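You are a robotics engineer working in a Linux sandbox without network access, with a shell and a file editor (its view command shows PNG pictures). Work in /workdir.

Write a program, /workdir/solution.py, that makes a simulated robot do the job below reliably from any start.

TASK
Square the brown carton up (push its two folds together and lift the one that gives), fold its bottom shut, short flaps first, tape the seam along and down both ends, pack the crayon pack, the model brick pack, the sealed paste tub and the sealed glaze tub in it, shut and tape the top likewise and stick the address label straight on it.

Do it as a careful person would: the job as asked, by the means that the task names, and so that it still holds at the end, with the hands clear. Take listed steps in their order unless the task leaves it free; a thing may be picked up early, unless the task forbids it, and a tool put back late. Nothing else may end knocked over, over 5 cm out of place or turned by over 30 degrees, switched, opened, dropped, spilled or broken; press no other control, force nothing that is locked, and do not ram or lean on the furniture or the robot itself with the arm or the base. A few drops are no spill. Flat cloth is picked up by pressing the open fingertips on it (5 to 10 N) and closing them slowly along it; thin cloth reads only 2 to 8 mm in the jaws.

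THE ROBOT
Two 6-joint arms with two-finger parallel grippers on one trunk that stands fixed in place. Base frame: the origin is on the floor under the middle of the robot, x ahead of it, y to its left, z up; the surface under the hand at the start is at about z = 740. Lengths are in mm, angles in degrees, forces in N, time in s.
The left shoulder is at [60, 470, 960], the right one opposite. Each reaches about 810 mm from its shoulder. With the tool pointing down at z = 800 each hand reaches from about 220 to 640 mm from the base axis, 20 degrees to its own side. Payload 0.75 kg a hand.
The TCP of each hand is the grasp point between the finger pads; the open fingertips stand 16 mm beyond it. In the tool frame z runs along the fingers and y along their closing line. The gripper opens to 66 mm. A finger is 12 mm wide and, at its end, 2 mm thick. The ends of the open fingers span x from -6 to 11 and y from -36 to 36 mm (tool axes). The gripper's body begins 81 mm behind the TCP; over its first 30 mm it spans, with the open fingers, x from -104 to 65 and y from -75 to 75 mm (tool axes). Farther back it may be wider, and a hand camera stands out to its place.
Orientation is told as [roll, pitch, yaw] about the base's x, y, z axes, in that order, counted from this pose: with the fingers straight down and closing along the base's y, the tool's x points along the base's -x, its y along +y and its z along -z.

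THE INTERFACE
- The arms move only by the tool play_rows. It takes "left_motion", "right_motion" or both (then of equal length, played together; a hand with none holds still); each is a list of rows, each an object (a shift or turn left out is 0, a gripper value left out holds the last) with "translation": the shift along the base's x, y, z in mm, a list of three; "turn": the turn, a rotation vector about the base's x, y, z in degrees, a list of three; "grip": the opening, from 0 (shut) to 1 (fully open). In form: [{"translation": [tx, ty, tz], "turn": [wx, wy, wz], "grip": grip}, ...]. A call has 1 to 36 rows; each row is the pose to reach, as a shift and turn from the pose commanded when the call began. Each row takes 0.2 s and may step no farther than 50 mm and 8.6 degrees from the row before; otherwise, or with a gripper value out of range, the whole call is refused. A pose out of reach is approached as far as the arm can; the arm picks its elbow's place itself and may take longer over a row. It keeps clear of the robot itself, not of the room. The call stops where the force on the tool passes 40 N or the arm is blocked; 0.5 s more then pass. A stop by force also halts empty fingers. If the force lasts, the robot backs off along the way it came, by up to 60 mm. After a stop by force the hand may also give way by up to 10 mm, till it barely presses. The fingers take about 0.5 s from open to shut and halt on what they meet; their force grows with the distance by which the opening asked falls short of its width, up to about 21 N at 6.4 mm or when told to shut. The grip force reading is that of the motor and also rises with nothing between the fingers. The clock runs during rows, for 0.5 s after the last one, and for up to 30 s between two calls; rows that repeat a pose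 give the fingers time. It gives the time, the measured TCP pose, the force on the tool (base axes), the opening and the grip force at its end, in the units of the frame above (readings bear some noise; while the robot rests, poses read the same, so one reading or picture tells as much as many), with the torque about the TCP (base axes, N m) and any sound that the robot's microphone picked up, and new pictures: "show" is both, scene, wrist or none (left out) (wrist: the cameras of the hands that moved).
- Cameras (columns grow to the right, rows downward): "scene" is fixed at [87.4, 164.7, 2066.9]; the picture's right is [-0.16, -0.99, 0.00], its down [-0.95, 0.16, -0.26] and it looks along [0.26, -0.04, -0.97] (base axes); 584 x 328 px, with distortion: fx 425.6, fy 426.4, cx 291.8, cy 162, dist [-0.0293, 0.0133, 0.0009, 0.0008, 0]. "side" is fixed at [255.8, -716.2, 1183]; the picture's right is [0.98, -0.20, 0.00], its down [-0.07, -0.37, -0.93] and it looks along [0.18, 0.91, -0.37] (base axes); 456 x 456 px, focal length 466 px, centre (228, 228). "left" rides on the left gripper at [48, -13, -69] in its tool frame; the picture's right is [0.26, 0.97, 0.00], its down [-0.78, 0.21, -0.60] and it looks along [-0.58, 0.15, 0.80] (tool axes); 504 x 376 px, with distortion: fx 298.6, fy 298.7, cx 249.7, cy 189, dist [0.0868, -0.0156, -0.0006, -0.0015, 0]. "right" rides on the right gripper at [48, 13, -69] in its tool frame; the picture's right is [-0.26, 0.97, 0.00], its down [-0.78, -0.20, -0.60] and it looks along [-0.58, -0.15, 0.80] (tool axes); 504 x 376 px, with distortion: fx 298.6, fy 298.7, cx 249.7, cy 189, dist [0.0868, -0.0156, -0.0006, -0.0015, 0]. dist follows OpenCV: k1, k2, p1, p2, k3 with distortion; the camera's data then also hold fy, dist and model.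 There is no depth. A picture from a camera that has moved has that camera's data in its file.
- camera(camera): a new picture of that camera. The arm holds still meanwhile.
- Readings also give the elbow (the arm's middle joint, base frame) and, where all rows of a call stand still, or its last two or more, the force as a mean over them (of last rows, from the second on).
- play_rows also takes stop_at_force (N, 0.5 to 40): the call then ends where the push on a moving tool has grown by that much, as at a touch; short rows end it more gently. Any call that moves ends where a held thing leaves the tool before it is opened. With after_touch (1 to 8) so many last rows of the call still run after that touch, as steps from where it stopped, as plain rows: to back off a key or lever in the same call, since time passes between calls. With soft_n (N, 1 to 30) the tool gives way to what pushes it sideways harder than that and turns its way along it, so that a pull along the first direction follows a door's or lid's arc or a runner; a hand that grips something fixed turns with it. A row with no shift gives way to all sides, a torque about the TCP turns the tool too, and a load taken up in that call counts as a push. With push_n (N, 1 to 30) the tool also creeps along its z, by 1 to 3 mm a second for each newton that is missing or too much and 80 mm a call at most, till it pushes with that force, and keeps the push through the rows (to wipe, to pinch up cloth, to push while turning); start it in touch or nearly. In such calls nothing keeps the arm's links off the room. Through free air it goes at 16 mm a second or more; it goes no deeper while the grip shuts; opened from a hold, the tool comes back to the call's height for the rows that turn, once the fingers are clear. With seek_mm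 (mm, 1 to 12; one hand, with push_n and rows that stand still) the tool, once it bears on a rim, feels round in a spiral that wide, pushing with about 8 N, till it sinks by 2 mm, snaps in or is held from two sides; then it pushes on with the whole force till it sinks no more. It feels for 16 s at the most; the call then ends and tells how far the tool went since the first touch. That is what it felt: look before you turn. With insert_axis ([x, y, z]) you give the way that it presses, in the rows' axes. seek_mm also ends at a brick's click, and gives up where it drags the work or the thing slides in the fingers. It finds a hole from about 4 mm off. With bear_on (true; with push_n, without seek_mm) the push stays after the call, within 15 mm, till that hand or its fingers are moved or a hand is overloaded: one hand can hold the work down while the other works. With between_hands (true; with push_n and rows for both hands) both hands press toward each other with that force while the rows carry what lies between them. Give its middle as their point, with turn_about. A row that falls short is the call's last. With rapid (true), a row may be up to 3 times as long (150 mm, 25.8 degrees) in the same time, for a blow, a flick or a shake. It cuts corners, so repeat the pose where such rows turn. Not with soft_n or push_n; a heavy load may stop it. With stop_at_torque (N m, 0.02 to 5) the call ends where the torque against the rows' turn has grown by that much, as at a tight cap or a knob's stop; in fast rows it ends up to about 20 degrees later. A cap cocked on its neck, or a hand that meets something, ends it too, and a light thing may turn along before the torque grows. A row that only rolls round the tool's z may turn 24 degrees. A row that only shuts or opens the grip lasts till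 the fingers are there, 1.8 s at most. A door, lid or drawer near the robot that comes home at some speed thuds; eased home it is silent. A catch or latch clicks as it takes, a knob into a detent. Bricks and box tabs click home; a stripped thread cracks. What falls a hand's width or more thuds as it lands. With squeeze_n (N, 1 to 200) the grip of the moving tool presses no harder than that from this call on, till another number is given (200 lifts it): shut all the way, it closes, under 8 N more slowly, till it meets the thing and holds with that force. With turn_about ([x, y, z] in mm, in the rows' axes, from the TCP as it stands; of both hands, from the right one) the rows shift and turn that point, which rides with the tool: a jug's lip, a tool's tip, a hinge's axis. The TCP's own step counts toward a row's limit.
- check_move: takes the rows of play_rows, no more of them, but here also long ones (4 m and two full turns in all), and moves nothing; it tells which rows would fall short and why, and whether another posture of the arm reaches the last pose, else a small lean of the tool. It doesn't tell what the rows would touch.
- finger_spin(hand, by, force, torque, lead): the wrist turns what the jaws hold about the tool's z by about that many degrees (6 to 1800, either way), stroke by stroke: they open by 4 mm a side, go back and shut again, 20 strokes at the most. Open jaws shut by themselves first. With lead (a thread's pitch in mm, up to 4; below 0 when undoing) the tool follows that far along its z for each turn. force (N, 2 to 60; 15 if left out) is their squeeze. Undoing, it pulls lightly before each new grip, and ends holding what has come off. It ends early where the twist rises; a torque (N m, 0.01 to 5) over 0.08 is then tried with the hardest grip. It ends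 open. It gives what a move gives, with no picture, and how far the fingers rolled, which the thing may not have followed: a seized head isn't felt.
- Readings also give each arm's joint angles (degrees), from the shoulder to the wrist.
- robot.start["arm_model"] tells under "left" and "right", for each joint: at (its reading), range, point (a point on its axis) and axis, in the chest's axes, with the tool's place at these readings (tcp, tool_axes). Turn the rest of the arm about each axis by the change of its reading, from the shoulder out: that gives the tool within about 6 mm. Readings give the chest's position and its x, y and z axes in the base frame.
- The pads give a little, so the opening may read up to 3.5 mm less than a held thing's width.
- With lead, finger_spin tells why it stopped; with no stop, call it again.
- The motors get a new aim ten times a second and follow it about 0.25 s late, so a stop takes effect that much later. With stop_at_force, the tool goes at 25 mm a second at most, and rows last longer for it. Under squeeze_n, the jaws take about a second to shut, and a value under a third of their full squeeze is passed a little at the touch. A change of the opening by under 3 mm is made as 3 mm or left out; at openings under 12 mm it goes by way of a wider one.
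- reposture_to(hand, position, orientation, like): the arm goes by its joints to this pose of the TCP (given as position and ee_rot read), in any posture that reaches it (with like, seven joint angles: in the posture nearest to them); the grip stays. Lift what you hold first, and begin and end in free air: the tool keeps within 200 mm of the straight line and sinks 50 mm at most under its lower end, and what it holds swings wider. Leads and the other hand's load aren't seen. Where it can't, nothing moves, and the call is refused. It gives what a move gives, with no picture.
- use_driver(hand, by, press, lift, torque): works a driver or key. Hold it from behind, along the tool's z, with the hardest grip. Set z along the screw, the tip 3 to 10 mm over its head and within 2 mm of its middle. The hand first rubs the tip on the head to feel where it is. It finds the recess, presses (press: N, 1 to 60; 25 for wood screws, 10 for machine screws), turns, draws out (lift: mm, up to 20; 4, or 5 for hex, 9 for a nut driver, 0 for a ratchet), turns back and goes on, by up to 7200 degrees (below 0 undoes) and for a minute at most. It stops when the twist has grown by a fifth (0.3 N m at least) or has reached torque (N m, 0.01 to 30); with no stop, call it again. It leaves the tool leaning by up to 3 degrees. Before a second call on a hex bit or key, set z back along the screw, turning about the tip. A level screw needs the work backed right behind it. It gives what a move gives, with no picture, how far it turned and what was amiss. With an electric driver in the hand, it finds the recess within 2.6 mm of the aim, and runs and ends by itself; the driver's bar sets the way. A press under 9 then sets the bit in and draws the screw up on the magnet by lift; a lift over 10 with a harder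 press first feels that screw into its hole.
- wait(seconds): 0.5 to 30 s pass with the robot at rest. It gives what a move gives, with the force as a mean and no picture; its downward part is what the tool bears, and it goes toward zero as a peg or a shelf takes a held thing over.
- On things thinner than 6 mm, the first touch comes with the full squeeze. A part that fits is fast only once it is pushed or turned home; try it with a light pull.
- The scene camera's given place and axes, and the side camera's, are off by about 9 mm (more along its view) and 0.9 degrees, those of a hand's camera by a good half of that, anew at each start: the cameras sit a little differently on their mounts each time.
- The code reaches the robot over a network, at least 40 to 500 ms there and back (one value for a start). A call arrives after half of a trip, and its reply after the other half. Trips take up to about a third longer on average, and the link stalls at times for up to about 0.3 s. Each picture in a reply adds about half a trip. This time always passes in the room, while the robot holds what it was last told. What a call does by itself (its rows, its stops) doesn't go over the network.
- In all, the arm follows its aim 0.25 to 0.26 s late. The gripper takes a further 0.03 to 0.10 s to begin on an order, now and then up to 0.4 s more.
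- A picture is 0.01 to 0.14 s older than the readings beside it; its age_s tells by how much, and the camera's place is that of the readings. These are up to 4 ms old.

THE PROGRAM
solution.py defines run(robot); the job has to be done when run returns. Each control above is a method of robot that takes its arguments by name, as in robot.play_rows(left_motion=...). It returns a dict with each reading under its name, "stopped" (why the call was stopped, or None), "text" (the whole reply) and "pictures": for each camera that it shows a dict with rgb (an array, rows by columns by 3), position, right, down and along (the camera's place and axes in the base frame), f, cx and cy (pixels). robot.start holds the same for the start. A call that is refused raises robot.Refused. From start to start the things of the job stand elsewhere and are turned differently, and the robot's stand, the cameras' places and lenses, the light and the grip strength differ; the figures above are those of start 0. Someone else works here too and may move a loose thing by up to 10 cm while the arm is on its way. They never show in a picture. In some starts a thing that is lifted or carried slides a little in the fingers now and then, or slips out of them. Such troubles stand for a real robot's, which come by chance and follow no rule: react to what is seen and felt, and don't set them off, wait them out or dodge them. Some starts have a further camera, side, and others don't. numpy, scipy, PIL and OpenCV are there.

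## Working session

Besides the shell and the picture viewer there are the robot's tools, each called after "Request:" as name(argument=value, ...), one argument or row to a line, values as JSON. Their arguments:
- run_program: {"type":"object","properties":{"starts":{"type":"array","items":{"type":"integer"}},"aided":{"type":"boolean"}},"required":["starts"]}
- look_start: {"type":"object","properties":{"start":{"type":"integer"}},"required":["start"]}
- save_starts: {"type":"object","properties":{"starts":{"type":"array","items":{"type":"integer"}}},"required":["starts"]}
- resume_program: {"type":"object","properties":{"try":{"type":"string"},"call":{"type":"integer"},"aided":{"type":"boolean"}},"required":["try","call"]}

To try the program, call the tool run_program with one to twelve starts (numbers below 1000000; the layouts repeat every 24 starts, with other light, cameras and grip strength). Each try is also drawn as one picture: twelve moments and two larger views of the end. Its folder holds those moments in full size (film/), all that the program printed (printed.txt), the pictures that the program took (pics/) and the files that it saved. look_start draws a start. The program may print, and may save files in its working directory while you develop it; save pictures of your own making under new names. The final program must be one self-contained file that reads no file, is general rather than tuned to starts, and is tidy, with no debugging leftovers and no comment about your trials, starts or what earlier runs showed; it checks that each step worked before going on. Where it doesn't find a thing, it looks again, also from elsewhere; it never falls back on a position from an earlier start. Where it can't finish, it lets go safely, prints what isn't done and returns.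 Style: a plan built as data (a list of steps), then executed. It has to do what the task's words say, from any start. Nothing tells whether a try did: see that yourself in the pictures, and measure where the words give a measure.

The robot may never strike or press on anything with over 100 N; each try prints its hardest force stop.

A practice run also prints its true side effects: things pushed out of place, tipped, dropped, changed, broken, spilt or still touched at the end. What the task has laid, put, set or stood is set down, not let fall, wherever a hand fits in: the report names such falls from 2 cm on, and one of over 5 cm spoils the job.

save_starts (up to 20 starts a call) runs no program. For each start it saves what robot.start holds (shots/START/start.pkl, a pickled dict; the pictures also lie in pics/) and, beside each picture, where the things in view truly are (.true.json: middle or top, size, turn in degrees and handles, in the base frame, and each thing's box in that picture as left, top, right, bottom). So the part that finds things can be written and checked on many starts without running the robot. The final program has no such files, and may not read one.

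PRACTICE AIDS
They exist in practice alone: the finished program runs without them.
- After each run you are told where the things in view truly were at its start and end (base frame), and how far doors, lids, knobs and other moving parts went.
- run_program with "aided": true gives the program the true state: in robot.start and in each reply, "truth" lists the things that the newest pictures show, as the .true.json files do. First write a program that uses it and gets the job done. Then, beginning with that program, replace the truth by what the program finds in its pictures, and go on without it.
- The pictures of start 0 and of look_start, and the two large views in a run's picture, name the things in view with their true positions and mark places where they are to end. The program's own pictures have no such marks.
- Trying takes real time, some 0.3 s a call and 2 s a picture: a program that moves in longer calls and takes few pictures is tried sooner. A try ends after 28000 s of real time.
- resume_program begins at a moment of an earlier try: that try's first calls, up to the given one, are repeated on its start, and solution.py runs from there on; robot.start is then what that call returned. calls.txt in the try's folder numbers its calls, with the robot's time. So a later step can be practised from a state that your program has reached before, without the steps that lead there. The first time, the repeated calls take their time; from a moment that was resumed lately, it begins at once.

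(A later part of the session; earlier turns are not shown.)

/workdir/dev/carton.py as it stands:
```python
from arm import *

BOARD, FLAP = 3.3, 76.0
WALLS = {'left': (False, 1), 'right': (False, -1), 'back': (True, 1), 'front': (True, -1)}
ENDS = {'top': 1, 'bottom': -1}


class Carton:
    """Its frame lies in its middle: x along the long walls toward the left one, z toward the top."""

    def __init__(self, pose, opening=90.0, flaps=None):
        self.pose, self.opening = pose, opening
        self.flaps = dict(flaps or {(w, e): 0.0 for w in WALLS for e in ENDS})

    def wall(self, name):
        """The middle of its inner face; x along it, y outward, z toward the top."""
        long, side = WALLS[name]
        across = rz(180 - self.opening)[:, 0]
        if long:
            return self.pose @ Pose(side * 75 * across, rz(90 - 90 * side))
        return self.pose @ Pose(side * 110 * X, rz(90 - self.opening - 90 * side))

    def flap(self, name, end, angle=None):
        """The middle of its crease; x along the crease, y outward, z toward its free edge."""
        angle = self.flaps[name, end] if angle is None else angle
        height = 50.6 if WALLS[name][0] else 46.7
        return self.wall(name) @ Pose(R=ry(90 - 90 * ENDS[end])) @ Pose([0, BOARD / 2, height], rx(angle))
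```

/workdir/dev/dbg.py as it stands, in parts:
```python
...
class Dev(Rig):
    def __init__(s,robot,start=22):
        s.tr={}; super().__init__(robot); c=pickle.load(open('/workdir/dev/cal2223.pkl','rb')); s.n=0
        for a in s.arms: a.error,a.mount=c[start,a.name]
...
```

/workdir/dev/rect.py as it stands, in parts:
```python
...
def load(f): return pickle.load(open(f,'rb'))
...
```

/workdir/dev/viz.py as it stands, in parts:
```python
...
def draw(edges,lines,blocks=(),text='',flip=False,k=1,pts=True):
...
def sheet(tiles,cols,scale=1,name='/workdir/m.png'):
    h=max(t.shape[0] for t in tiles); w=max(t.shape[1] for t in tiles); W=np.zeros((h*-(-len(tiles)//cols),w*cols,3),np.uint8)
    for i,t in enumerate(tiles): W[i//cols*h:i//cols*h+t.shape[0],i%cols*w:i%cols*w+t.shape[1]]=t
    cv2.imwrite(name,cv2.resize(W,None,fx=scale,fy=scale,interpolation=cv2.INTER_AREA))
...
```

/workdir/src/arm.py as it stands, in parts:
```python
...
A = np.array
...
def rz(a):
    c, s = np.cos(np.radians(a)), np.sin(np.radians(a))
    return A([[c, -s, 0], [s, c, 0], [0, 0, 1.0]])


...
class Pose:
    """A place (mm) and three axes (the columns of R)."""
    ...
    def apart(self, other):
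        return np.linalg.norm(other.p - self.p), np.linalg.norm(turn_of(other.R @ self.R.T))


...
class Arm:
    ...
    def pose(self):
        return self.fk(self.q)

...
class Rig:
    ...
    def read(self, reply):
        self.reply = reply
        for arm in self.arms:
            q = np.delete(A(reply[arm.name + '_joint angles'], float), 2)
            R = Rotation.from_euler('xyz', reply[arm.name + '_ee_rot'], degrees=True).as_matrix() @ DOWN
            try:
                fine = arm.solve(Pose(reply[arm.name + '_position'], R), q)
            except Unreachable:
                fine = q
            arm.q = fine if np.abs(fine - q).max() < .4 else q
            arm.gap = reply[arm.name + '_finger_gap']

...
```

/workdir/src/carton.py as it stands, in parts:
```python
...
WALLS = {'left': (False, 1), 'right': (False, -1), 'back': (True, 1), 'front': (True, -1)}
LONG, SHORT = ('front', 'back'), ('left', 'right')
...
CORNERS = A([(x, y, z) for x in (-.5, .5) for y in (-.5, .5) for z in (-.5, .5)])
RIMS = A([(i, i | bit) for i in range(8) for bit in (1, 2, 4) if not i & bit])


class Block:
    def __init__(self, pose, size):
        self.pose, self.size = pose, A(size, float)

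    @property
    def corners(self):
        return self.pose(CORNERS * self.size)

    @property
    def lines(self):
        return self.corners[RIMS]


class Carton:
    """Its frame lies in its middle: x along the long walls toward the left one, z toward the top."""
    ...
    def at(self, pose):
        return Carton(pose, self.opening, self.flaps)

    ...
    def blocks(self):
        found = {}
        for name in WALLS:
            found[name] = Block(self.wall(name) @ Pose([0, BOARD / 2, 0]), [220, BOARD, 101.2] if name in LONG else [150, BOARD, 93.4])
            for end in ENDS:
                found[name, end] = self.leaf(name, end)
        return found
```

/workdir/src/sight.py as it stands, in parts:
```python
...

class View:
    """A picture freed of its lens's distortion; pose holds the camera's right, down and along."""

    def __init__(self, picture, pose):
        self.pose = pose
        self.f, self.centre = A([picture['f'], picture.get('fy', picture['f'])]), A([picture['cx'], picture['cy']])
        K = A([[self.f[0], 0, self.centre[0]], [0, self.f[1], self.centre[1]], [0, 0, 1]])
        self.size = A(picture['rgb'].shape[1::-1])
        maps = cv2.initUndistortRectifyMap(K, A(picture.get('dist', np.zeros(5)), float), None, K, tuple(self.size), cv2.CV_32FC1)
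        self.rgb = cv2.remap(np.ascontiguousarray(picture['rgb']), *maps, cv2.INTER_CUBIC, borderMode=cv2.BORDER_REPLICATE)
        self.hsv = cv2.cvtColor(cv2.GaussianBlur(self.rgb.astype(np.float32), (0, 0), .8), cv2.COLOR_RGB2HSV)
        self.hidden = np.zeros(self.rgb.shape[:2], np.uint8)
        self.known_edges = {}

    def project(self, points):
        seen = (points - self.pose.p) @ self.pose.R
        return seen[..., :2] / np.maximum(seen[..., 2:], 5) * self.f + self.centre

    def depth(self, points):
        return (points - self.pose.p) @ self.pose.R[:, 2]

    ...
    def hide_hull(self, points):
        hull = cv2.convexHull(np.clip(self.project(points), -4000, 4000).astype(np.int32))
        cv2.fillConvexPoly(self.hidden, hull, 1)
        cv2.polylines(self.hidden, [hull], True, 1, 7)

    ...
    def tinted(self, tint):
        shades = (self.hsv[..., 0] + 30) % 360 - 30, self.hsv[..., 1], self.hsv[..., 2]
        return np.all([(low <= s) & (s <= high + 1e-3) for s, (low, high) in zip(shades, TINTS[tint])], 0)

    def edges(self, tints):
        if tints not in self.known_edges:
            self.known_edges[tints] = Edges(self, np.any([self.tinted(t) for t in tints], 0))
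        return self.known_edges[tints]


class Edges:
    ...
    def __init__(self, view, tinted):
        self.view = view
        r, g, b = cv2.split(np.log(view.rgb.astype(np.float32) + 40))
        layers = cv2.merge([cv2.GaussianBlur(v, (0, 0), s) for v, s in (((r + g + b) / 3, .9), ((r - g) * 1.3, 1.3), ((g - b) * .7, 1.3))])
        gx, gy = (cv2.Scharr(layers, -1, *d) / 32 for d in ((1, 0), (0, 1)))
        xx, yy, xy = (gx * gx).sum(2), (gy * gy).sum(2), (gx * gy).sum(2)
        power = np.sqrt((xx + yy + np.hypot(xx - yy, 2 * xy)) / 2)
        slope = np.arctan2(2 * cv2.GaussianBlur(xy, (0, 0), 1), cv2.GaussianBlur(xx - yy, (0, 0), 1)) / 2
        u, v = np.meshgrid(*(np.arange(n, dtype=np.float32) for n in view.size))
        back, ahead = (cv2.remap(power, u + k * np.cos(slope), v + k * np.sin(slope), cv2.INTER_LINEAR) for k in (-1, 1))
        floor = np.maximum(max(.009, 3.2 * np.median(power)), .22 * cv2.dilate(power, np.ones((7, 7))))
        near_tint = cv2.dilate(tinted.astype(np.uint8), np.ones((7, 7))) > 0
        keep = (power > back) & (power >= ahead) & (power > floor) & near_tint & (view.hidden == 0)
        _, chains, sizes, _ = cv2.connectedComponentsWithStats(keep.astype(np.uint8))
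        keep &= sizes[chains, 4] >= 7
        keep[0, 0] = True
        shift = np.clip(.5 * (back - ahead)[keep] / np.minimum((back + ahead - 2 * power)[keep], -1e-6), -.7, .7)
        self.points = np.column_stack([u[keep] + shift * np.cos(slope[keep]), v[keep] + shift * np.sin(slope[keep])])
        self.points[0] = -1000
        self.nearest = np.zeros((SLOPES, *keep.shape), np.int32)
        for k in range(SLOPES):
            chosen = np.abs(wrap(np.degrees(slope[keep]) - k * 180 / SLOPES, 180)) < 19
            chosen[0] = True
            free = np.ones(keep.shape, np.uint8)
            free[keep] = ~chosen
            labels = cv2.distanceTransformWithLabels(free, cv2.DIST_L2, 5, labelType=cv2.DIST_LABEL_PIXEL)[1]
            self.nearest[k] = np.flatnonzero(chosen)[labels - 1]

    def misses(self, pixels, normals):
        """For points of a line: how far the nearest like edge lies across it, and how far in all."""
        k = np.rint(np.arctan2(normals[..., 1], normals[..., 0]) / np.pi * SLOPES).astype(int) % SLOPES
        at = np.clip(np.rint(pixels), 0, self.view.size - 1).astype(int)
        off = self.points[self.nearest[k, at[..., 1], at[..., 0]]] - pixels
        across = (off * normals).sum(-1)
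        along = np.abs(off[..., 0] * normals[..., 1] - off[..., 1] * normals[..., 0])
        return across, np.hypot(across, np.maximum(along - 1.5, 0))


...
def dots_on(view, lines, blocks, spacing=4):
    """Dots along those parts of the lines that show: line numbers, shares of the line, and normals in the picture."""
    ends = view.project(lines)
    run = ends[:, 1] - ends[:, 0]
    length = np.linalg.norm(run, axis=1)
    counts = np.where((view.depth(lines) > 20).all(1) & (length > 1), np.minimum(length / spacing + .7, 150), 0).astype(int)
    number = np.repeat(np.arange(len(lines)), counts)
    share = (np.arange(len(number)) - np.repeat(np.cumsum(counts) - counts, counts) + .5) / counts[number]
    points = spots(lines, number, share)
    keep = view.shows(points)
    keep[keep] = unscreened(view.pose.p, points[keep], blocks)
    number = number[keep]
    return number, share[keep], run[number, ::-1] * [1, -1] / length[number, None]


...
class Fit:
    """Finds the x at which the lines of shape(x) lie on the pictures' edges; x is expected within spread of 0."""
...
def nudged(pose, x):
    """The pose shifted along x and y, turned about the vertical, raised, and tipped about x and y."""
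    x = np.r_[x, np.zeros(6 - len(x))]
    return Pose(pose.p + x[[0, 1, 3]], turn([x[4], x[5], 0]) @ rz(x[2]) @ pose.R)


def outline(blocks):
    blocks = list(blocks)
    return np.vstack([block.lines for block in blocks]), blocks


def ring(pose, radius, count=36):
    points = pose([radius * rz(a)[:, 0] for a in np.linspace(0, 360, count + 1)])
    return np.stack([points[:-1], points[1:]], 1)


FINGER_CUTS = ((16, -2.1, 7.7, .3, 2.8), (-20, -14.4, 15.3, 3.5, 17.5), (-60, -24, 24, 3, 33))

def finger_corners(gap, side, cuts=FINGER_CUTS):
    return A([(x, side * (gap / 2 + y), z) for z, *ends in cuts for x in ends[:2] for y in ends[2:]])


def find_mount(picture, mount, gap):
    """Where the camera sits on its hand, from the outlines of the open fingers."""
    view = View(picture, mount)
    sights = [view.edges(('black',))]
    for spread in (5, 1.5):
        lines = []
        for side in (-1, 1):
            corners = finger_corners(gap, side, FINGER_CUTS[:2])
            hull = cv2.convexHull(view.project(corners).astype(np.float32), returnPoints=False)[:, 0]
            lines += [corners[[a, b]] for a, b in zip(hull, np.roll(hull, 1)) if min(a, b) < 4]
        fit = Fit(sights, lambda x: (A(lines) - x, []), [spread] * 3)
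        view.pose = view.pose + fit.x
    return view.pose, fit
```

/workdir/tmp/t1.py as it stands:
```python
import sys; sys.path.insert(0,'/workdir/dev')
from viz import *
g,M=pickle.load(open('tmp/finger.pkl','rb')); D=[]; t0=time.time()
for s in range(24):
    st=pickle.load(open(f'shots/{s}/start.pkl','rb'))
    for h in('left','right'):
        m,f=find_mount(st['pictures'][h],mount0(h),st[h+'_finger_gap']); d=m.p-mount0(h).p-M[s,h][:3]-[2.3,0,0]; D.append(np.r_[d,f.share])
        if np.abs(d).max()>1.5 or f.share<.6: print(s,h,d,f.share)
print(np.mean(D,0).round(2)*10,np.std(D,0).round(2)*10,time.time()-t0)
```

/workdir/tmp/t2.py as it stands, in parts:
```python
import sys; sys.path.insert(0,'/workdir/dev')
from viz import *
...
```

```bash
cd /workdir; cat > tmp/t3.py <<'E'
import sys; sys.path.insert(0,'/workdir/dev')
from viz import *
class U(pickle.Unpickler):
    def find_class(s,m,n): return Pose if n=='Pose' else super().find_class(m,n)
cal=U(open('dev/cal2223.pkl','rb')).load(); D=pickle.load(open('runs/007_start22/cal.pkl','rb'))['data']
flat=Carton(Pose([395,-85,745.9],np.column_stack([Y,Z,X])),2.0); tiles=[]
for i,d in enumerate([d for d in D if d['kind']=='view'][::4]):
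    h=d['h']; a=Arm(h); q=np.delete(A(d['r'][h+'_joint angles'],float),2); a.error,m=cal[22,h]
    t0=time.time(); out=[]
    for err in(a.error,np.zeros(11)):
        T=a.fk(q,err); v=View(d['pic'],T@m)
        for s in(-1,1): v.hide_hull(T(finger_corners(d['r'][h+'_finger_gap'],s)))
        e=v.edges(('card',)); sh=lambda x:outline(flat.at(nudged(flat.pose,x)).blocks().values())
        f=Fit([e],sh,[22,22,4,10,2.5,2.5]); out.append(v.pose.inv()@nudged(flat.pose,f.x))
        if err is a.error: print(h,f.x,'share %.2f of %d'%(f.share,f.shown),np.sqrt(np.diag(np.linalg.inv(f.sureness))),end=' '); tiles.append(draw(e,*sh(f.x),k=2))
    print('| uncal',f.x,A(out[0].apart(out[1])),'%.1fs'%(time.time()-t0))
sheet([tiles[i] for i in(0,3,8,11)],2,.75)
E
python3 tmp/t3.py
```

```text
right [-1.8  2.6 -0.4 -1.9  0.3 -1. ] share 0.57 of 697 [0.1 0.3 0.1 0.2 0.1 0.1] | uncal [23.3  3.9 -5.2 10.2  1.4 -1. ] [2.  1.6] 0.4s
right [ 0.4 -0.2  0.   0.2  0.1  0.4] share 0.48 of 683 [0.1 0.1 0.  0.1 0.1 0.1] | uncal [-12.7  -4.2  -5.3  -4.8   3.1   3.6] [0. 0.] 0.4s
right [ 2.6 -0.1  0.   2.6 -0.7  0.1] share 0.49 of 740 [0.2 0.  0.  0.2 0.1 0.1] | uncal [18.3 -0.4 -6.  16.2  2.8  2.5] [0. 0.] 0.5s
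right [ 3.6 -0.1  0.2  2.  -0.4  0.5] share 0.69 of 636 [0.1 0.1 0.  0.1 0.1 0.1] | uncal [ 6.5 15.4 -3.3 10.2  2.7  1.2] [0. 0.] 0.4s
right [ 0.3  3.   0.  -0.5 -0.2 -0. ] share 0.47 of 763 [0.  0.3 0.  0.2 0.1 0.1] | uncal [18.6 -9.3 -5.7  3.   1.2  2.9] [0.1 0. ] 0.4s
right [ 2.1  1.8  0.2 -0.6 -0.3  0.6] share 0.29 of 830 [0.1 0.1 0.1 0.2 0.1 0.1] | uncal [12.3  8.  -5.1 15.2  2.4  3.4] [0. 0.] 0.4s
right [ 0.7 -0.6 -0.1  0.2 -0.1  0.1] share 0.61 of 945 [0.1 0.1 0.  0.1 0.  0.1] | uncal [13.5  9.8 -4.4 11.9  1.8  1. ] [0.1 0. ] 0.5s
left [-0.1  0.6 -0.6  0.9 -0.1 -0.2] share 0.70 of 712 [0.1 0.1 0.  0.2 0.1 0.1] | uncal [-26.4  -0.2  -5.4  -6.2   0.9   0.8] [2.4 1. ] 0.4s
left [ 0.7 -0.7 -0.2  0.6  0.1 -0.2] share 0.65 of 826 [0.  0.1 0.  0.1 0.1 0.1] | uncal [ -3.4  25.5  -2.2 -12.5   4.7   0.3] [0. 0.] 0.5s
left [-2.3  0.6 -0.7  0.1 -0.1 -1.6] share 0.60 of 793 [0.1 0.1 0.  0.1 0.1 0.1] | uncal [ -8.5  29.3  -2.6 -13.2   4.2  -0.8] [0. 0.] 0.5s
left [-0.6  0.1 -0.9 -1.2 -0.7 -1.2] share 0.41 of 684 [0.1 0.1 0.  0.1 0.1 0.1] | uncal [-11.9  17.9  -4.6 -11.    2.7  -0.4] [0. 0.] 0.5s
left [ 1.9  3.5 -0.  -7.  -0.1 -2.8] share 0.57 of 826 [0.1 0.2 0.  0.3 0.  0.1] | uncal [16.8 23.7 -1.7 -5.5  4.5 -4.5] [0. 0.] 0.5s
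left [ 0.1 -0.3 -0.1 -0.4  0.1 -0. ] share 0.48 of 819 [0.1 0.1 0.  0.1 0.  0.1] | uncal [ -7.3  16.1  -3.3 -14.6   4.3   0.3] [0. 0.] 0.5s
```

View /workdir/m.png

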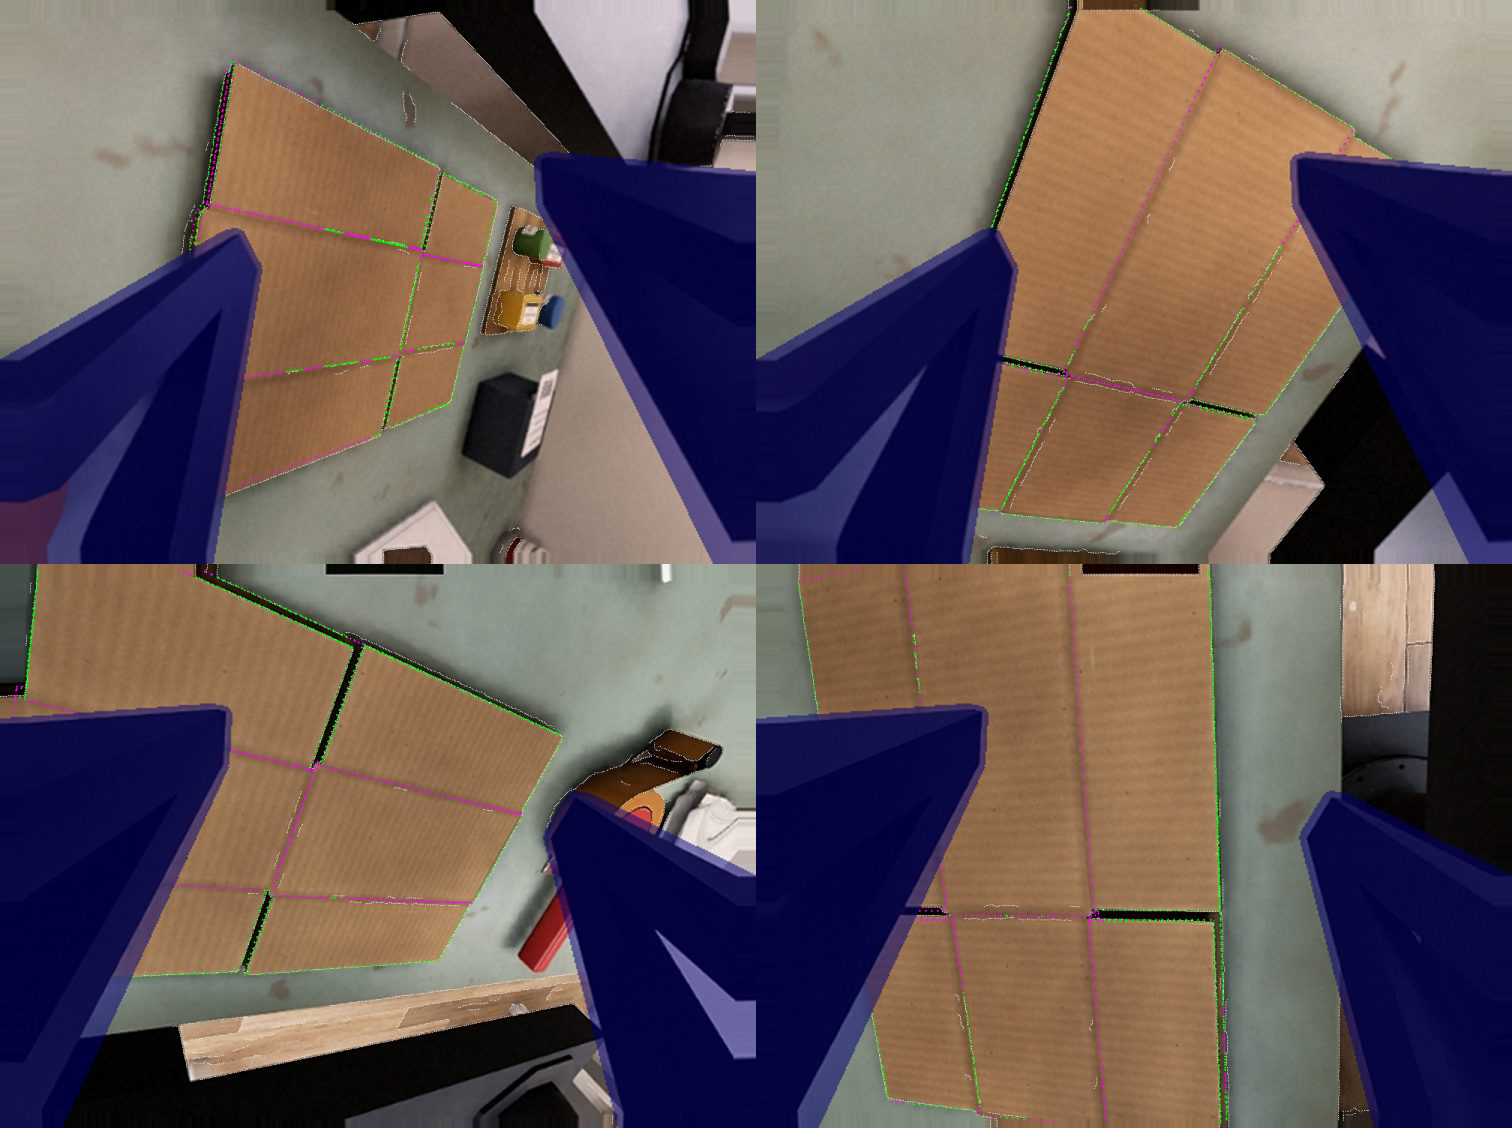

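```bash
cd /workdir; python3 - <<'E'
s=open('src/carton.py').read()
s=s.replace("""RIMS = A([(i, i | bit) for i in range(8) for bit in (1, 2, 4) if not i & bit])
""","")
s=s.replace("""
    @property
    def lines(self):
        return self.corners[RIMS]
""","""
    @property
    def borders(self):
        \"\"\"Those of its two faces across y; each face's low one comes first.\"\"\"
        return np.vstack([border(self.corners[face]) for face in ([0, 4, 5, 1], [6, 2, 3, 7])])
""")
s=s.replace("""class Block:""","""def border(points):
    \"\"\"A face's lines, anticlockwise as seen from outside: start, end and a point within.\"\"\"
    return np.stack([points, np.roll(points, -1, 0), np.broadcast_to(points.mean(0), points.shape)], 1)


class Block:""")
s+='''
    def shape(self, like=None):
        """Its lines, without those along folds that lie flat in like, and the blocks that may hide them."""
        like, blocks, lines = like or self, self.blocks(), []
        for key, block in blocks.items():
            if key in WALLS:
                plain = [k for k, end in ((0, 'bottom'), (2, 'top')) if abs(like.flaps[key, end]) < 20]
                plain += [1 if key in LONG else 3] * (like.opening < 20)
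            else:
                plain = [0] * (abs(like.flaps[key]) < 20)
            lines.append(np.delete(block.borders, plain + [4 + (4 - k) % 4 for k in plain], 0))
        return np.vstack(lines), list(blocks.values())
'''
open('src/carton.py','w').write(s)
s=open('src/sight.py').read()
a=s.index("TINTS = "); b=s.index("class View")
s=s[:a]+'''# Ranges of hue, saturation and brightness, and the mix of red, green and blue that falls where the tint ends.
TINTS = {'card': ((15, 42), (.27, 1), (30, 255), (1.1, -.5, -.6)),
         'orange': ((18, 39), (.7, 1), (60, 255), (1, 0, -1)),
         'red': ((-15, 14), (.55, 1), (45, 255), (1, -1.3, .3)),
         'yellow': ((38, 56), (.6, 1), (70, 255), (0, 1, -1)),
         'blue': ((200, 232), (.55, 1), (45, 255), (-1, 0, 1)),
         'green': ((80, 130), (.42, 1), (35, 255), (-.8, 1.2, -.4)),
         'white': ((-30, 330), (0, .2), (150, 255), (0, .3, .4)),
         'black': ((-30, 330), (0, 1), (0, 62), (-.3, -.4, -.3))}
SLOPES = 16


'''+s[b:]
s=s.replace("""        self.hidden = np.zeros(self.rgb.shape[:2], np.uint8)
""","""        self.hidden = np.any([(m < 9) | (m > n - 4) for m, n in zip(maps, self.size)], 0).astype(np.uint8)
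""")
a=s.index("    def edges(self"); b=s.index("        back, ahead = ")
s=s[:a]+'''    def edges(self, tint):
        if tint not in self.known_edges:
            self.known_edges[tint] = Edges(self, tint)
        return self.known_edges[tint]


class Edges:
    """The points where a tint ends, with a table of the nearest one for each pixel and direction."""

    def __init__(self, view, tint):
        self.view = view
        signal = cv2.GaussianBlur(view.rgb.astype(np.float32) @ A(TINTS[tint][3], np.float32), (0, 0), 1)
        gx, gy = (cv2.Scharr(signal, -1, *d) / -32 for d in ((1, 0), (0, 1)))
        power, slope = np.hypot(gx, gy), np.arctan2(gy, gx)
        u, v = np.meshgrid(*(np.arange(n, dtype=np.float32) for n in view.size))
'''+s[b:]
s=s.replace("max(.009, 3.2 * np.median(power)), .22 *","max(1.4, 3.2 * np.median(power)), .25 *")
s=s.replace("cv2.dilate(tinted.astype(np.uint8), np.ones((7, 7))) > 0","cv2.dilate(view.tinted(tint).astype(np.uint8), np.ones((7, 7))) > 0")
s=s.replace("k * 180 / SLOPES, 180)) < 19","k * 360 / SLOPES)) < 25").replace("/ np.pi * SLOPES)","/ 2 / np.pi * SLOPES)")
s=s.replace("""    counts = np.where((view.depth(lines) > 20).all(1) & (length > 1), np""","""    normal = np.cross(lines[:, 1] - lines[:, 0], lines[:, 2] - lines[:, 0])
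    facing = (normal * (view.pose.p - lines[:, 0])).sum(1) > 0
    counts = np.where(facing & (view.depth(lines) > 20).all(1) & (length > 1), np""")
s=s.replace("run[number, ::-1] * [1, -1] / length","run[number, ::-1] * [-1, 1] / length")
s=s.replace("and normals in the picture","and the way outward in the picture")
a=s.index("def outline"); b=s.index("FINGER_CUTS")
s=s[:a]+'''def ring(radius, z, middle=(0, 0), count=32):
    return A([radius * rz(a)[:, 0] for a in np.arange(count) * 360 / count]) + [*middle, z]


def outline(view, points):
    """The lines round a convex body as this view sees it."""
    hull = cv2.convexHull(view.project(points).astype(np.float32), clockwise=True, returnPoints=False)[:, 0]
    return border(points[hull])


'''+s[b:]
a=s.index("    sights = [view.edges(('black',))]")
s=s[:a]+'''    for spread in (5, 1.5):
        lines = np.vstack([outline(view, finger_corners(gap, side, FINGER_CUTS[:2])) for side in (-1, 1)])
        lines = lines[lines[:, :2, 2].max(1) > 0]
        fit = Fit([view.edges('black')], lambda x: (lines - x, []), [spread] * 3)
        view.pose = view.pose + fit.x
    return view.pose, fit
'''
open('src/sight.py','w').write(s)
s=open('tmp/t3.py').read().replace("v.edges(('card',))","v.edges('card')").replace("outline(flat.at(nudged(flat.pose,x)).blocks().values())","flat.at(nudged(flat.pose,x)).shape()")
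open('tmp/t3.py','w').write(s)
E
python3 tmp/t1.py; python3 tmp/t3.py
```

```text
5 right [-0.6 -0.1 -1.7] 0.6936388844343943
[-0.8 -0.  -2.4  9.2] [2.5 2.5 3.7 0.7] 4.570850849151611
right [0.6 0.1 0.  0.8 0.  0.1] share 0.89 of 260 [0.1 0.2 0.1 0.2 0.1 0.1] | uncal [26.1 -0.7 -5.2 12.1  1.6  1.5] [0. 0.] 0.2s
right [ 0.3  0.2 -0.2  0.3 -0.1  0.3] share 0.89 of 214 [0.1 0.1 0.  0.2 0.1 0.1] | uncal [-12.7  -3.9  -5.5  -4.7   2.9   3.5] [0. 0.] 0.2s
right [ 1.  -0.1 -0.   0.6 -0.2  0.2] share 0.95 of 227 [0.3 0.  0.  0.2 0.1 0.1] | uncal [16.7 -0.1 -6.  14.3  3.3  2.5] [0. 0.] 0.2s
right [ 0.9 -0.5  0.1  1.  -0.1  0.1] share 0.97 of 215 [0.1 0.1 0.  0.2 0.1 0.1] | uncal [ 3.7 15.2 -3.5  9.2  3.   0.8] [0. 0.] 0.2s
right [ 0.5  1.  -0.1 -0.3 -0.1  0. ] share 0.92 of 227 [0.1 0.3 0.1 0.2 0.1 0.1] | uncal [ 18.6 -11.4  -5.8   3.2   1.4   2.9] [0. 0.] 0.2s
right [ 1.8  0.7  0.1 -0.5 -0.   0.4] share 0.90 of 176 [0.3 0.3 0.1 0.5 0.1 0.2] | uncal [12.   7.  -5.2 15.2  2.7  3.2] [0. 0.] 0.2s
right [-0.3 -1.5  0.3  0.4 -0.1 -0. ] share 0.80 of 362 [0.1 0.1 0.  0.1 0.  0.1] | uncal [12.3  9.  -4.  12.1  1.8  0.8] [0. 0.] 0.3s
left [ 1.1  0.5 -0.   0.8 -0.1 -0.1] share 0.88 of 324 [0.1 0.1 0.1 0.2 0.1 0.1] | uncal [-26.9   0.8  -5.3  -5.    0.9   0.1] [0. 0.] 0.3s
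left [ 0.7 -0.8 -0.2  0.   0.  -0. ] share 0.98 of 282 [0.1 0.2 0.  0.2 0.1 0.1] | uncal [ -3.5  25.4  -2.2 -13.1   4.6   0.5] [0. 0.] 0.3s
left [ 0.4 -0.6 -0.3  0.1  0.1  0.2] share 0.94 of 270 [0.1 0.1 0.  0.1 0.1 0.1] | uncal [ -5.9  28.   -2.1 -13.3   4.5   1. ] [0. 0.] 0.3s
left [ 0.8 -0.9 -0.2  0.2 -0.   0.2] share 0.97 of 191 [0.2 0.2 0.1 0.2 0.1 0.1] | uncal [-10.5  16.7  -3.9  -9.7   3.4   0.9] [0. 0.] 0.2s
left [ 0.8 -0.3 -0.1 -0.3  0.  -0.1] share 0.98 of 244 [0.1 0.3 0.  0.7 0.  0.3] | uncal [15.4 19.4 -1.6  0.9  4.7 -1.9] [0.1 0. ] 0.3s
left [ 0.6  0.1 -0.1 -0.5  0.1  0.2] share 0.88 of 314 [0.1 0.1 0.  0.2 0.1 0.1] | uncal [ -6.8  16.4  -3.4 -14.7   4.3   0.6] [0. 0.] 0.3s
```

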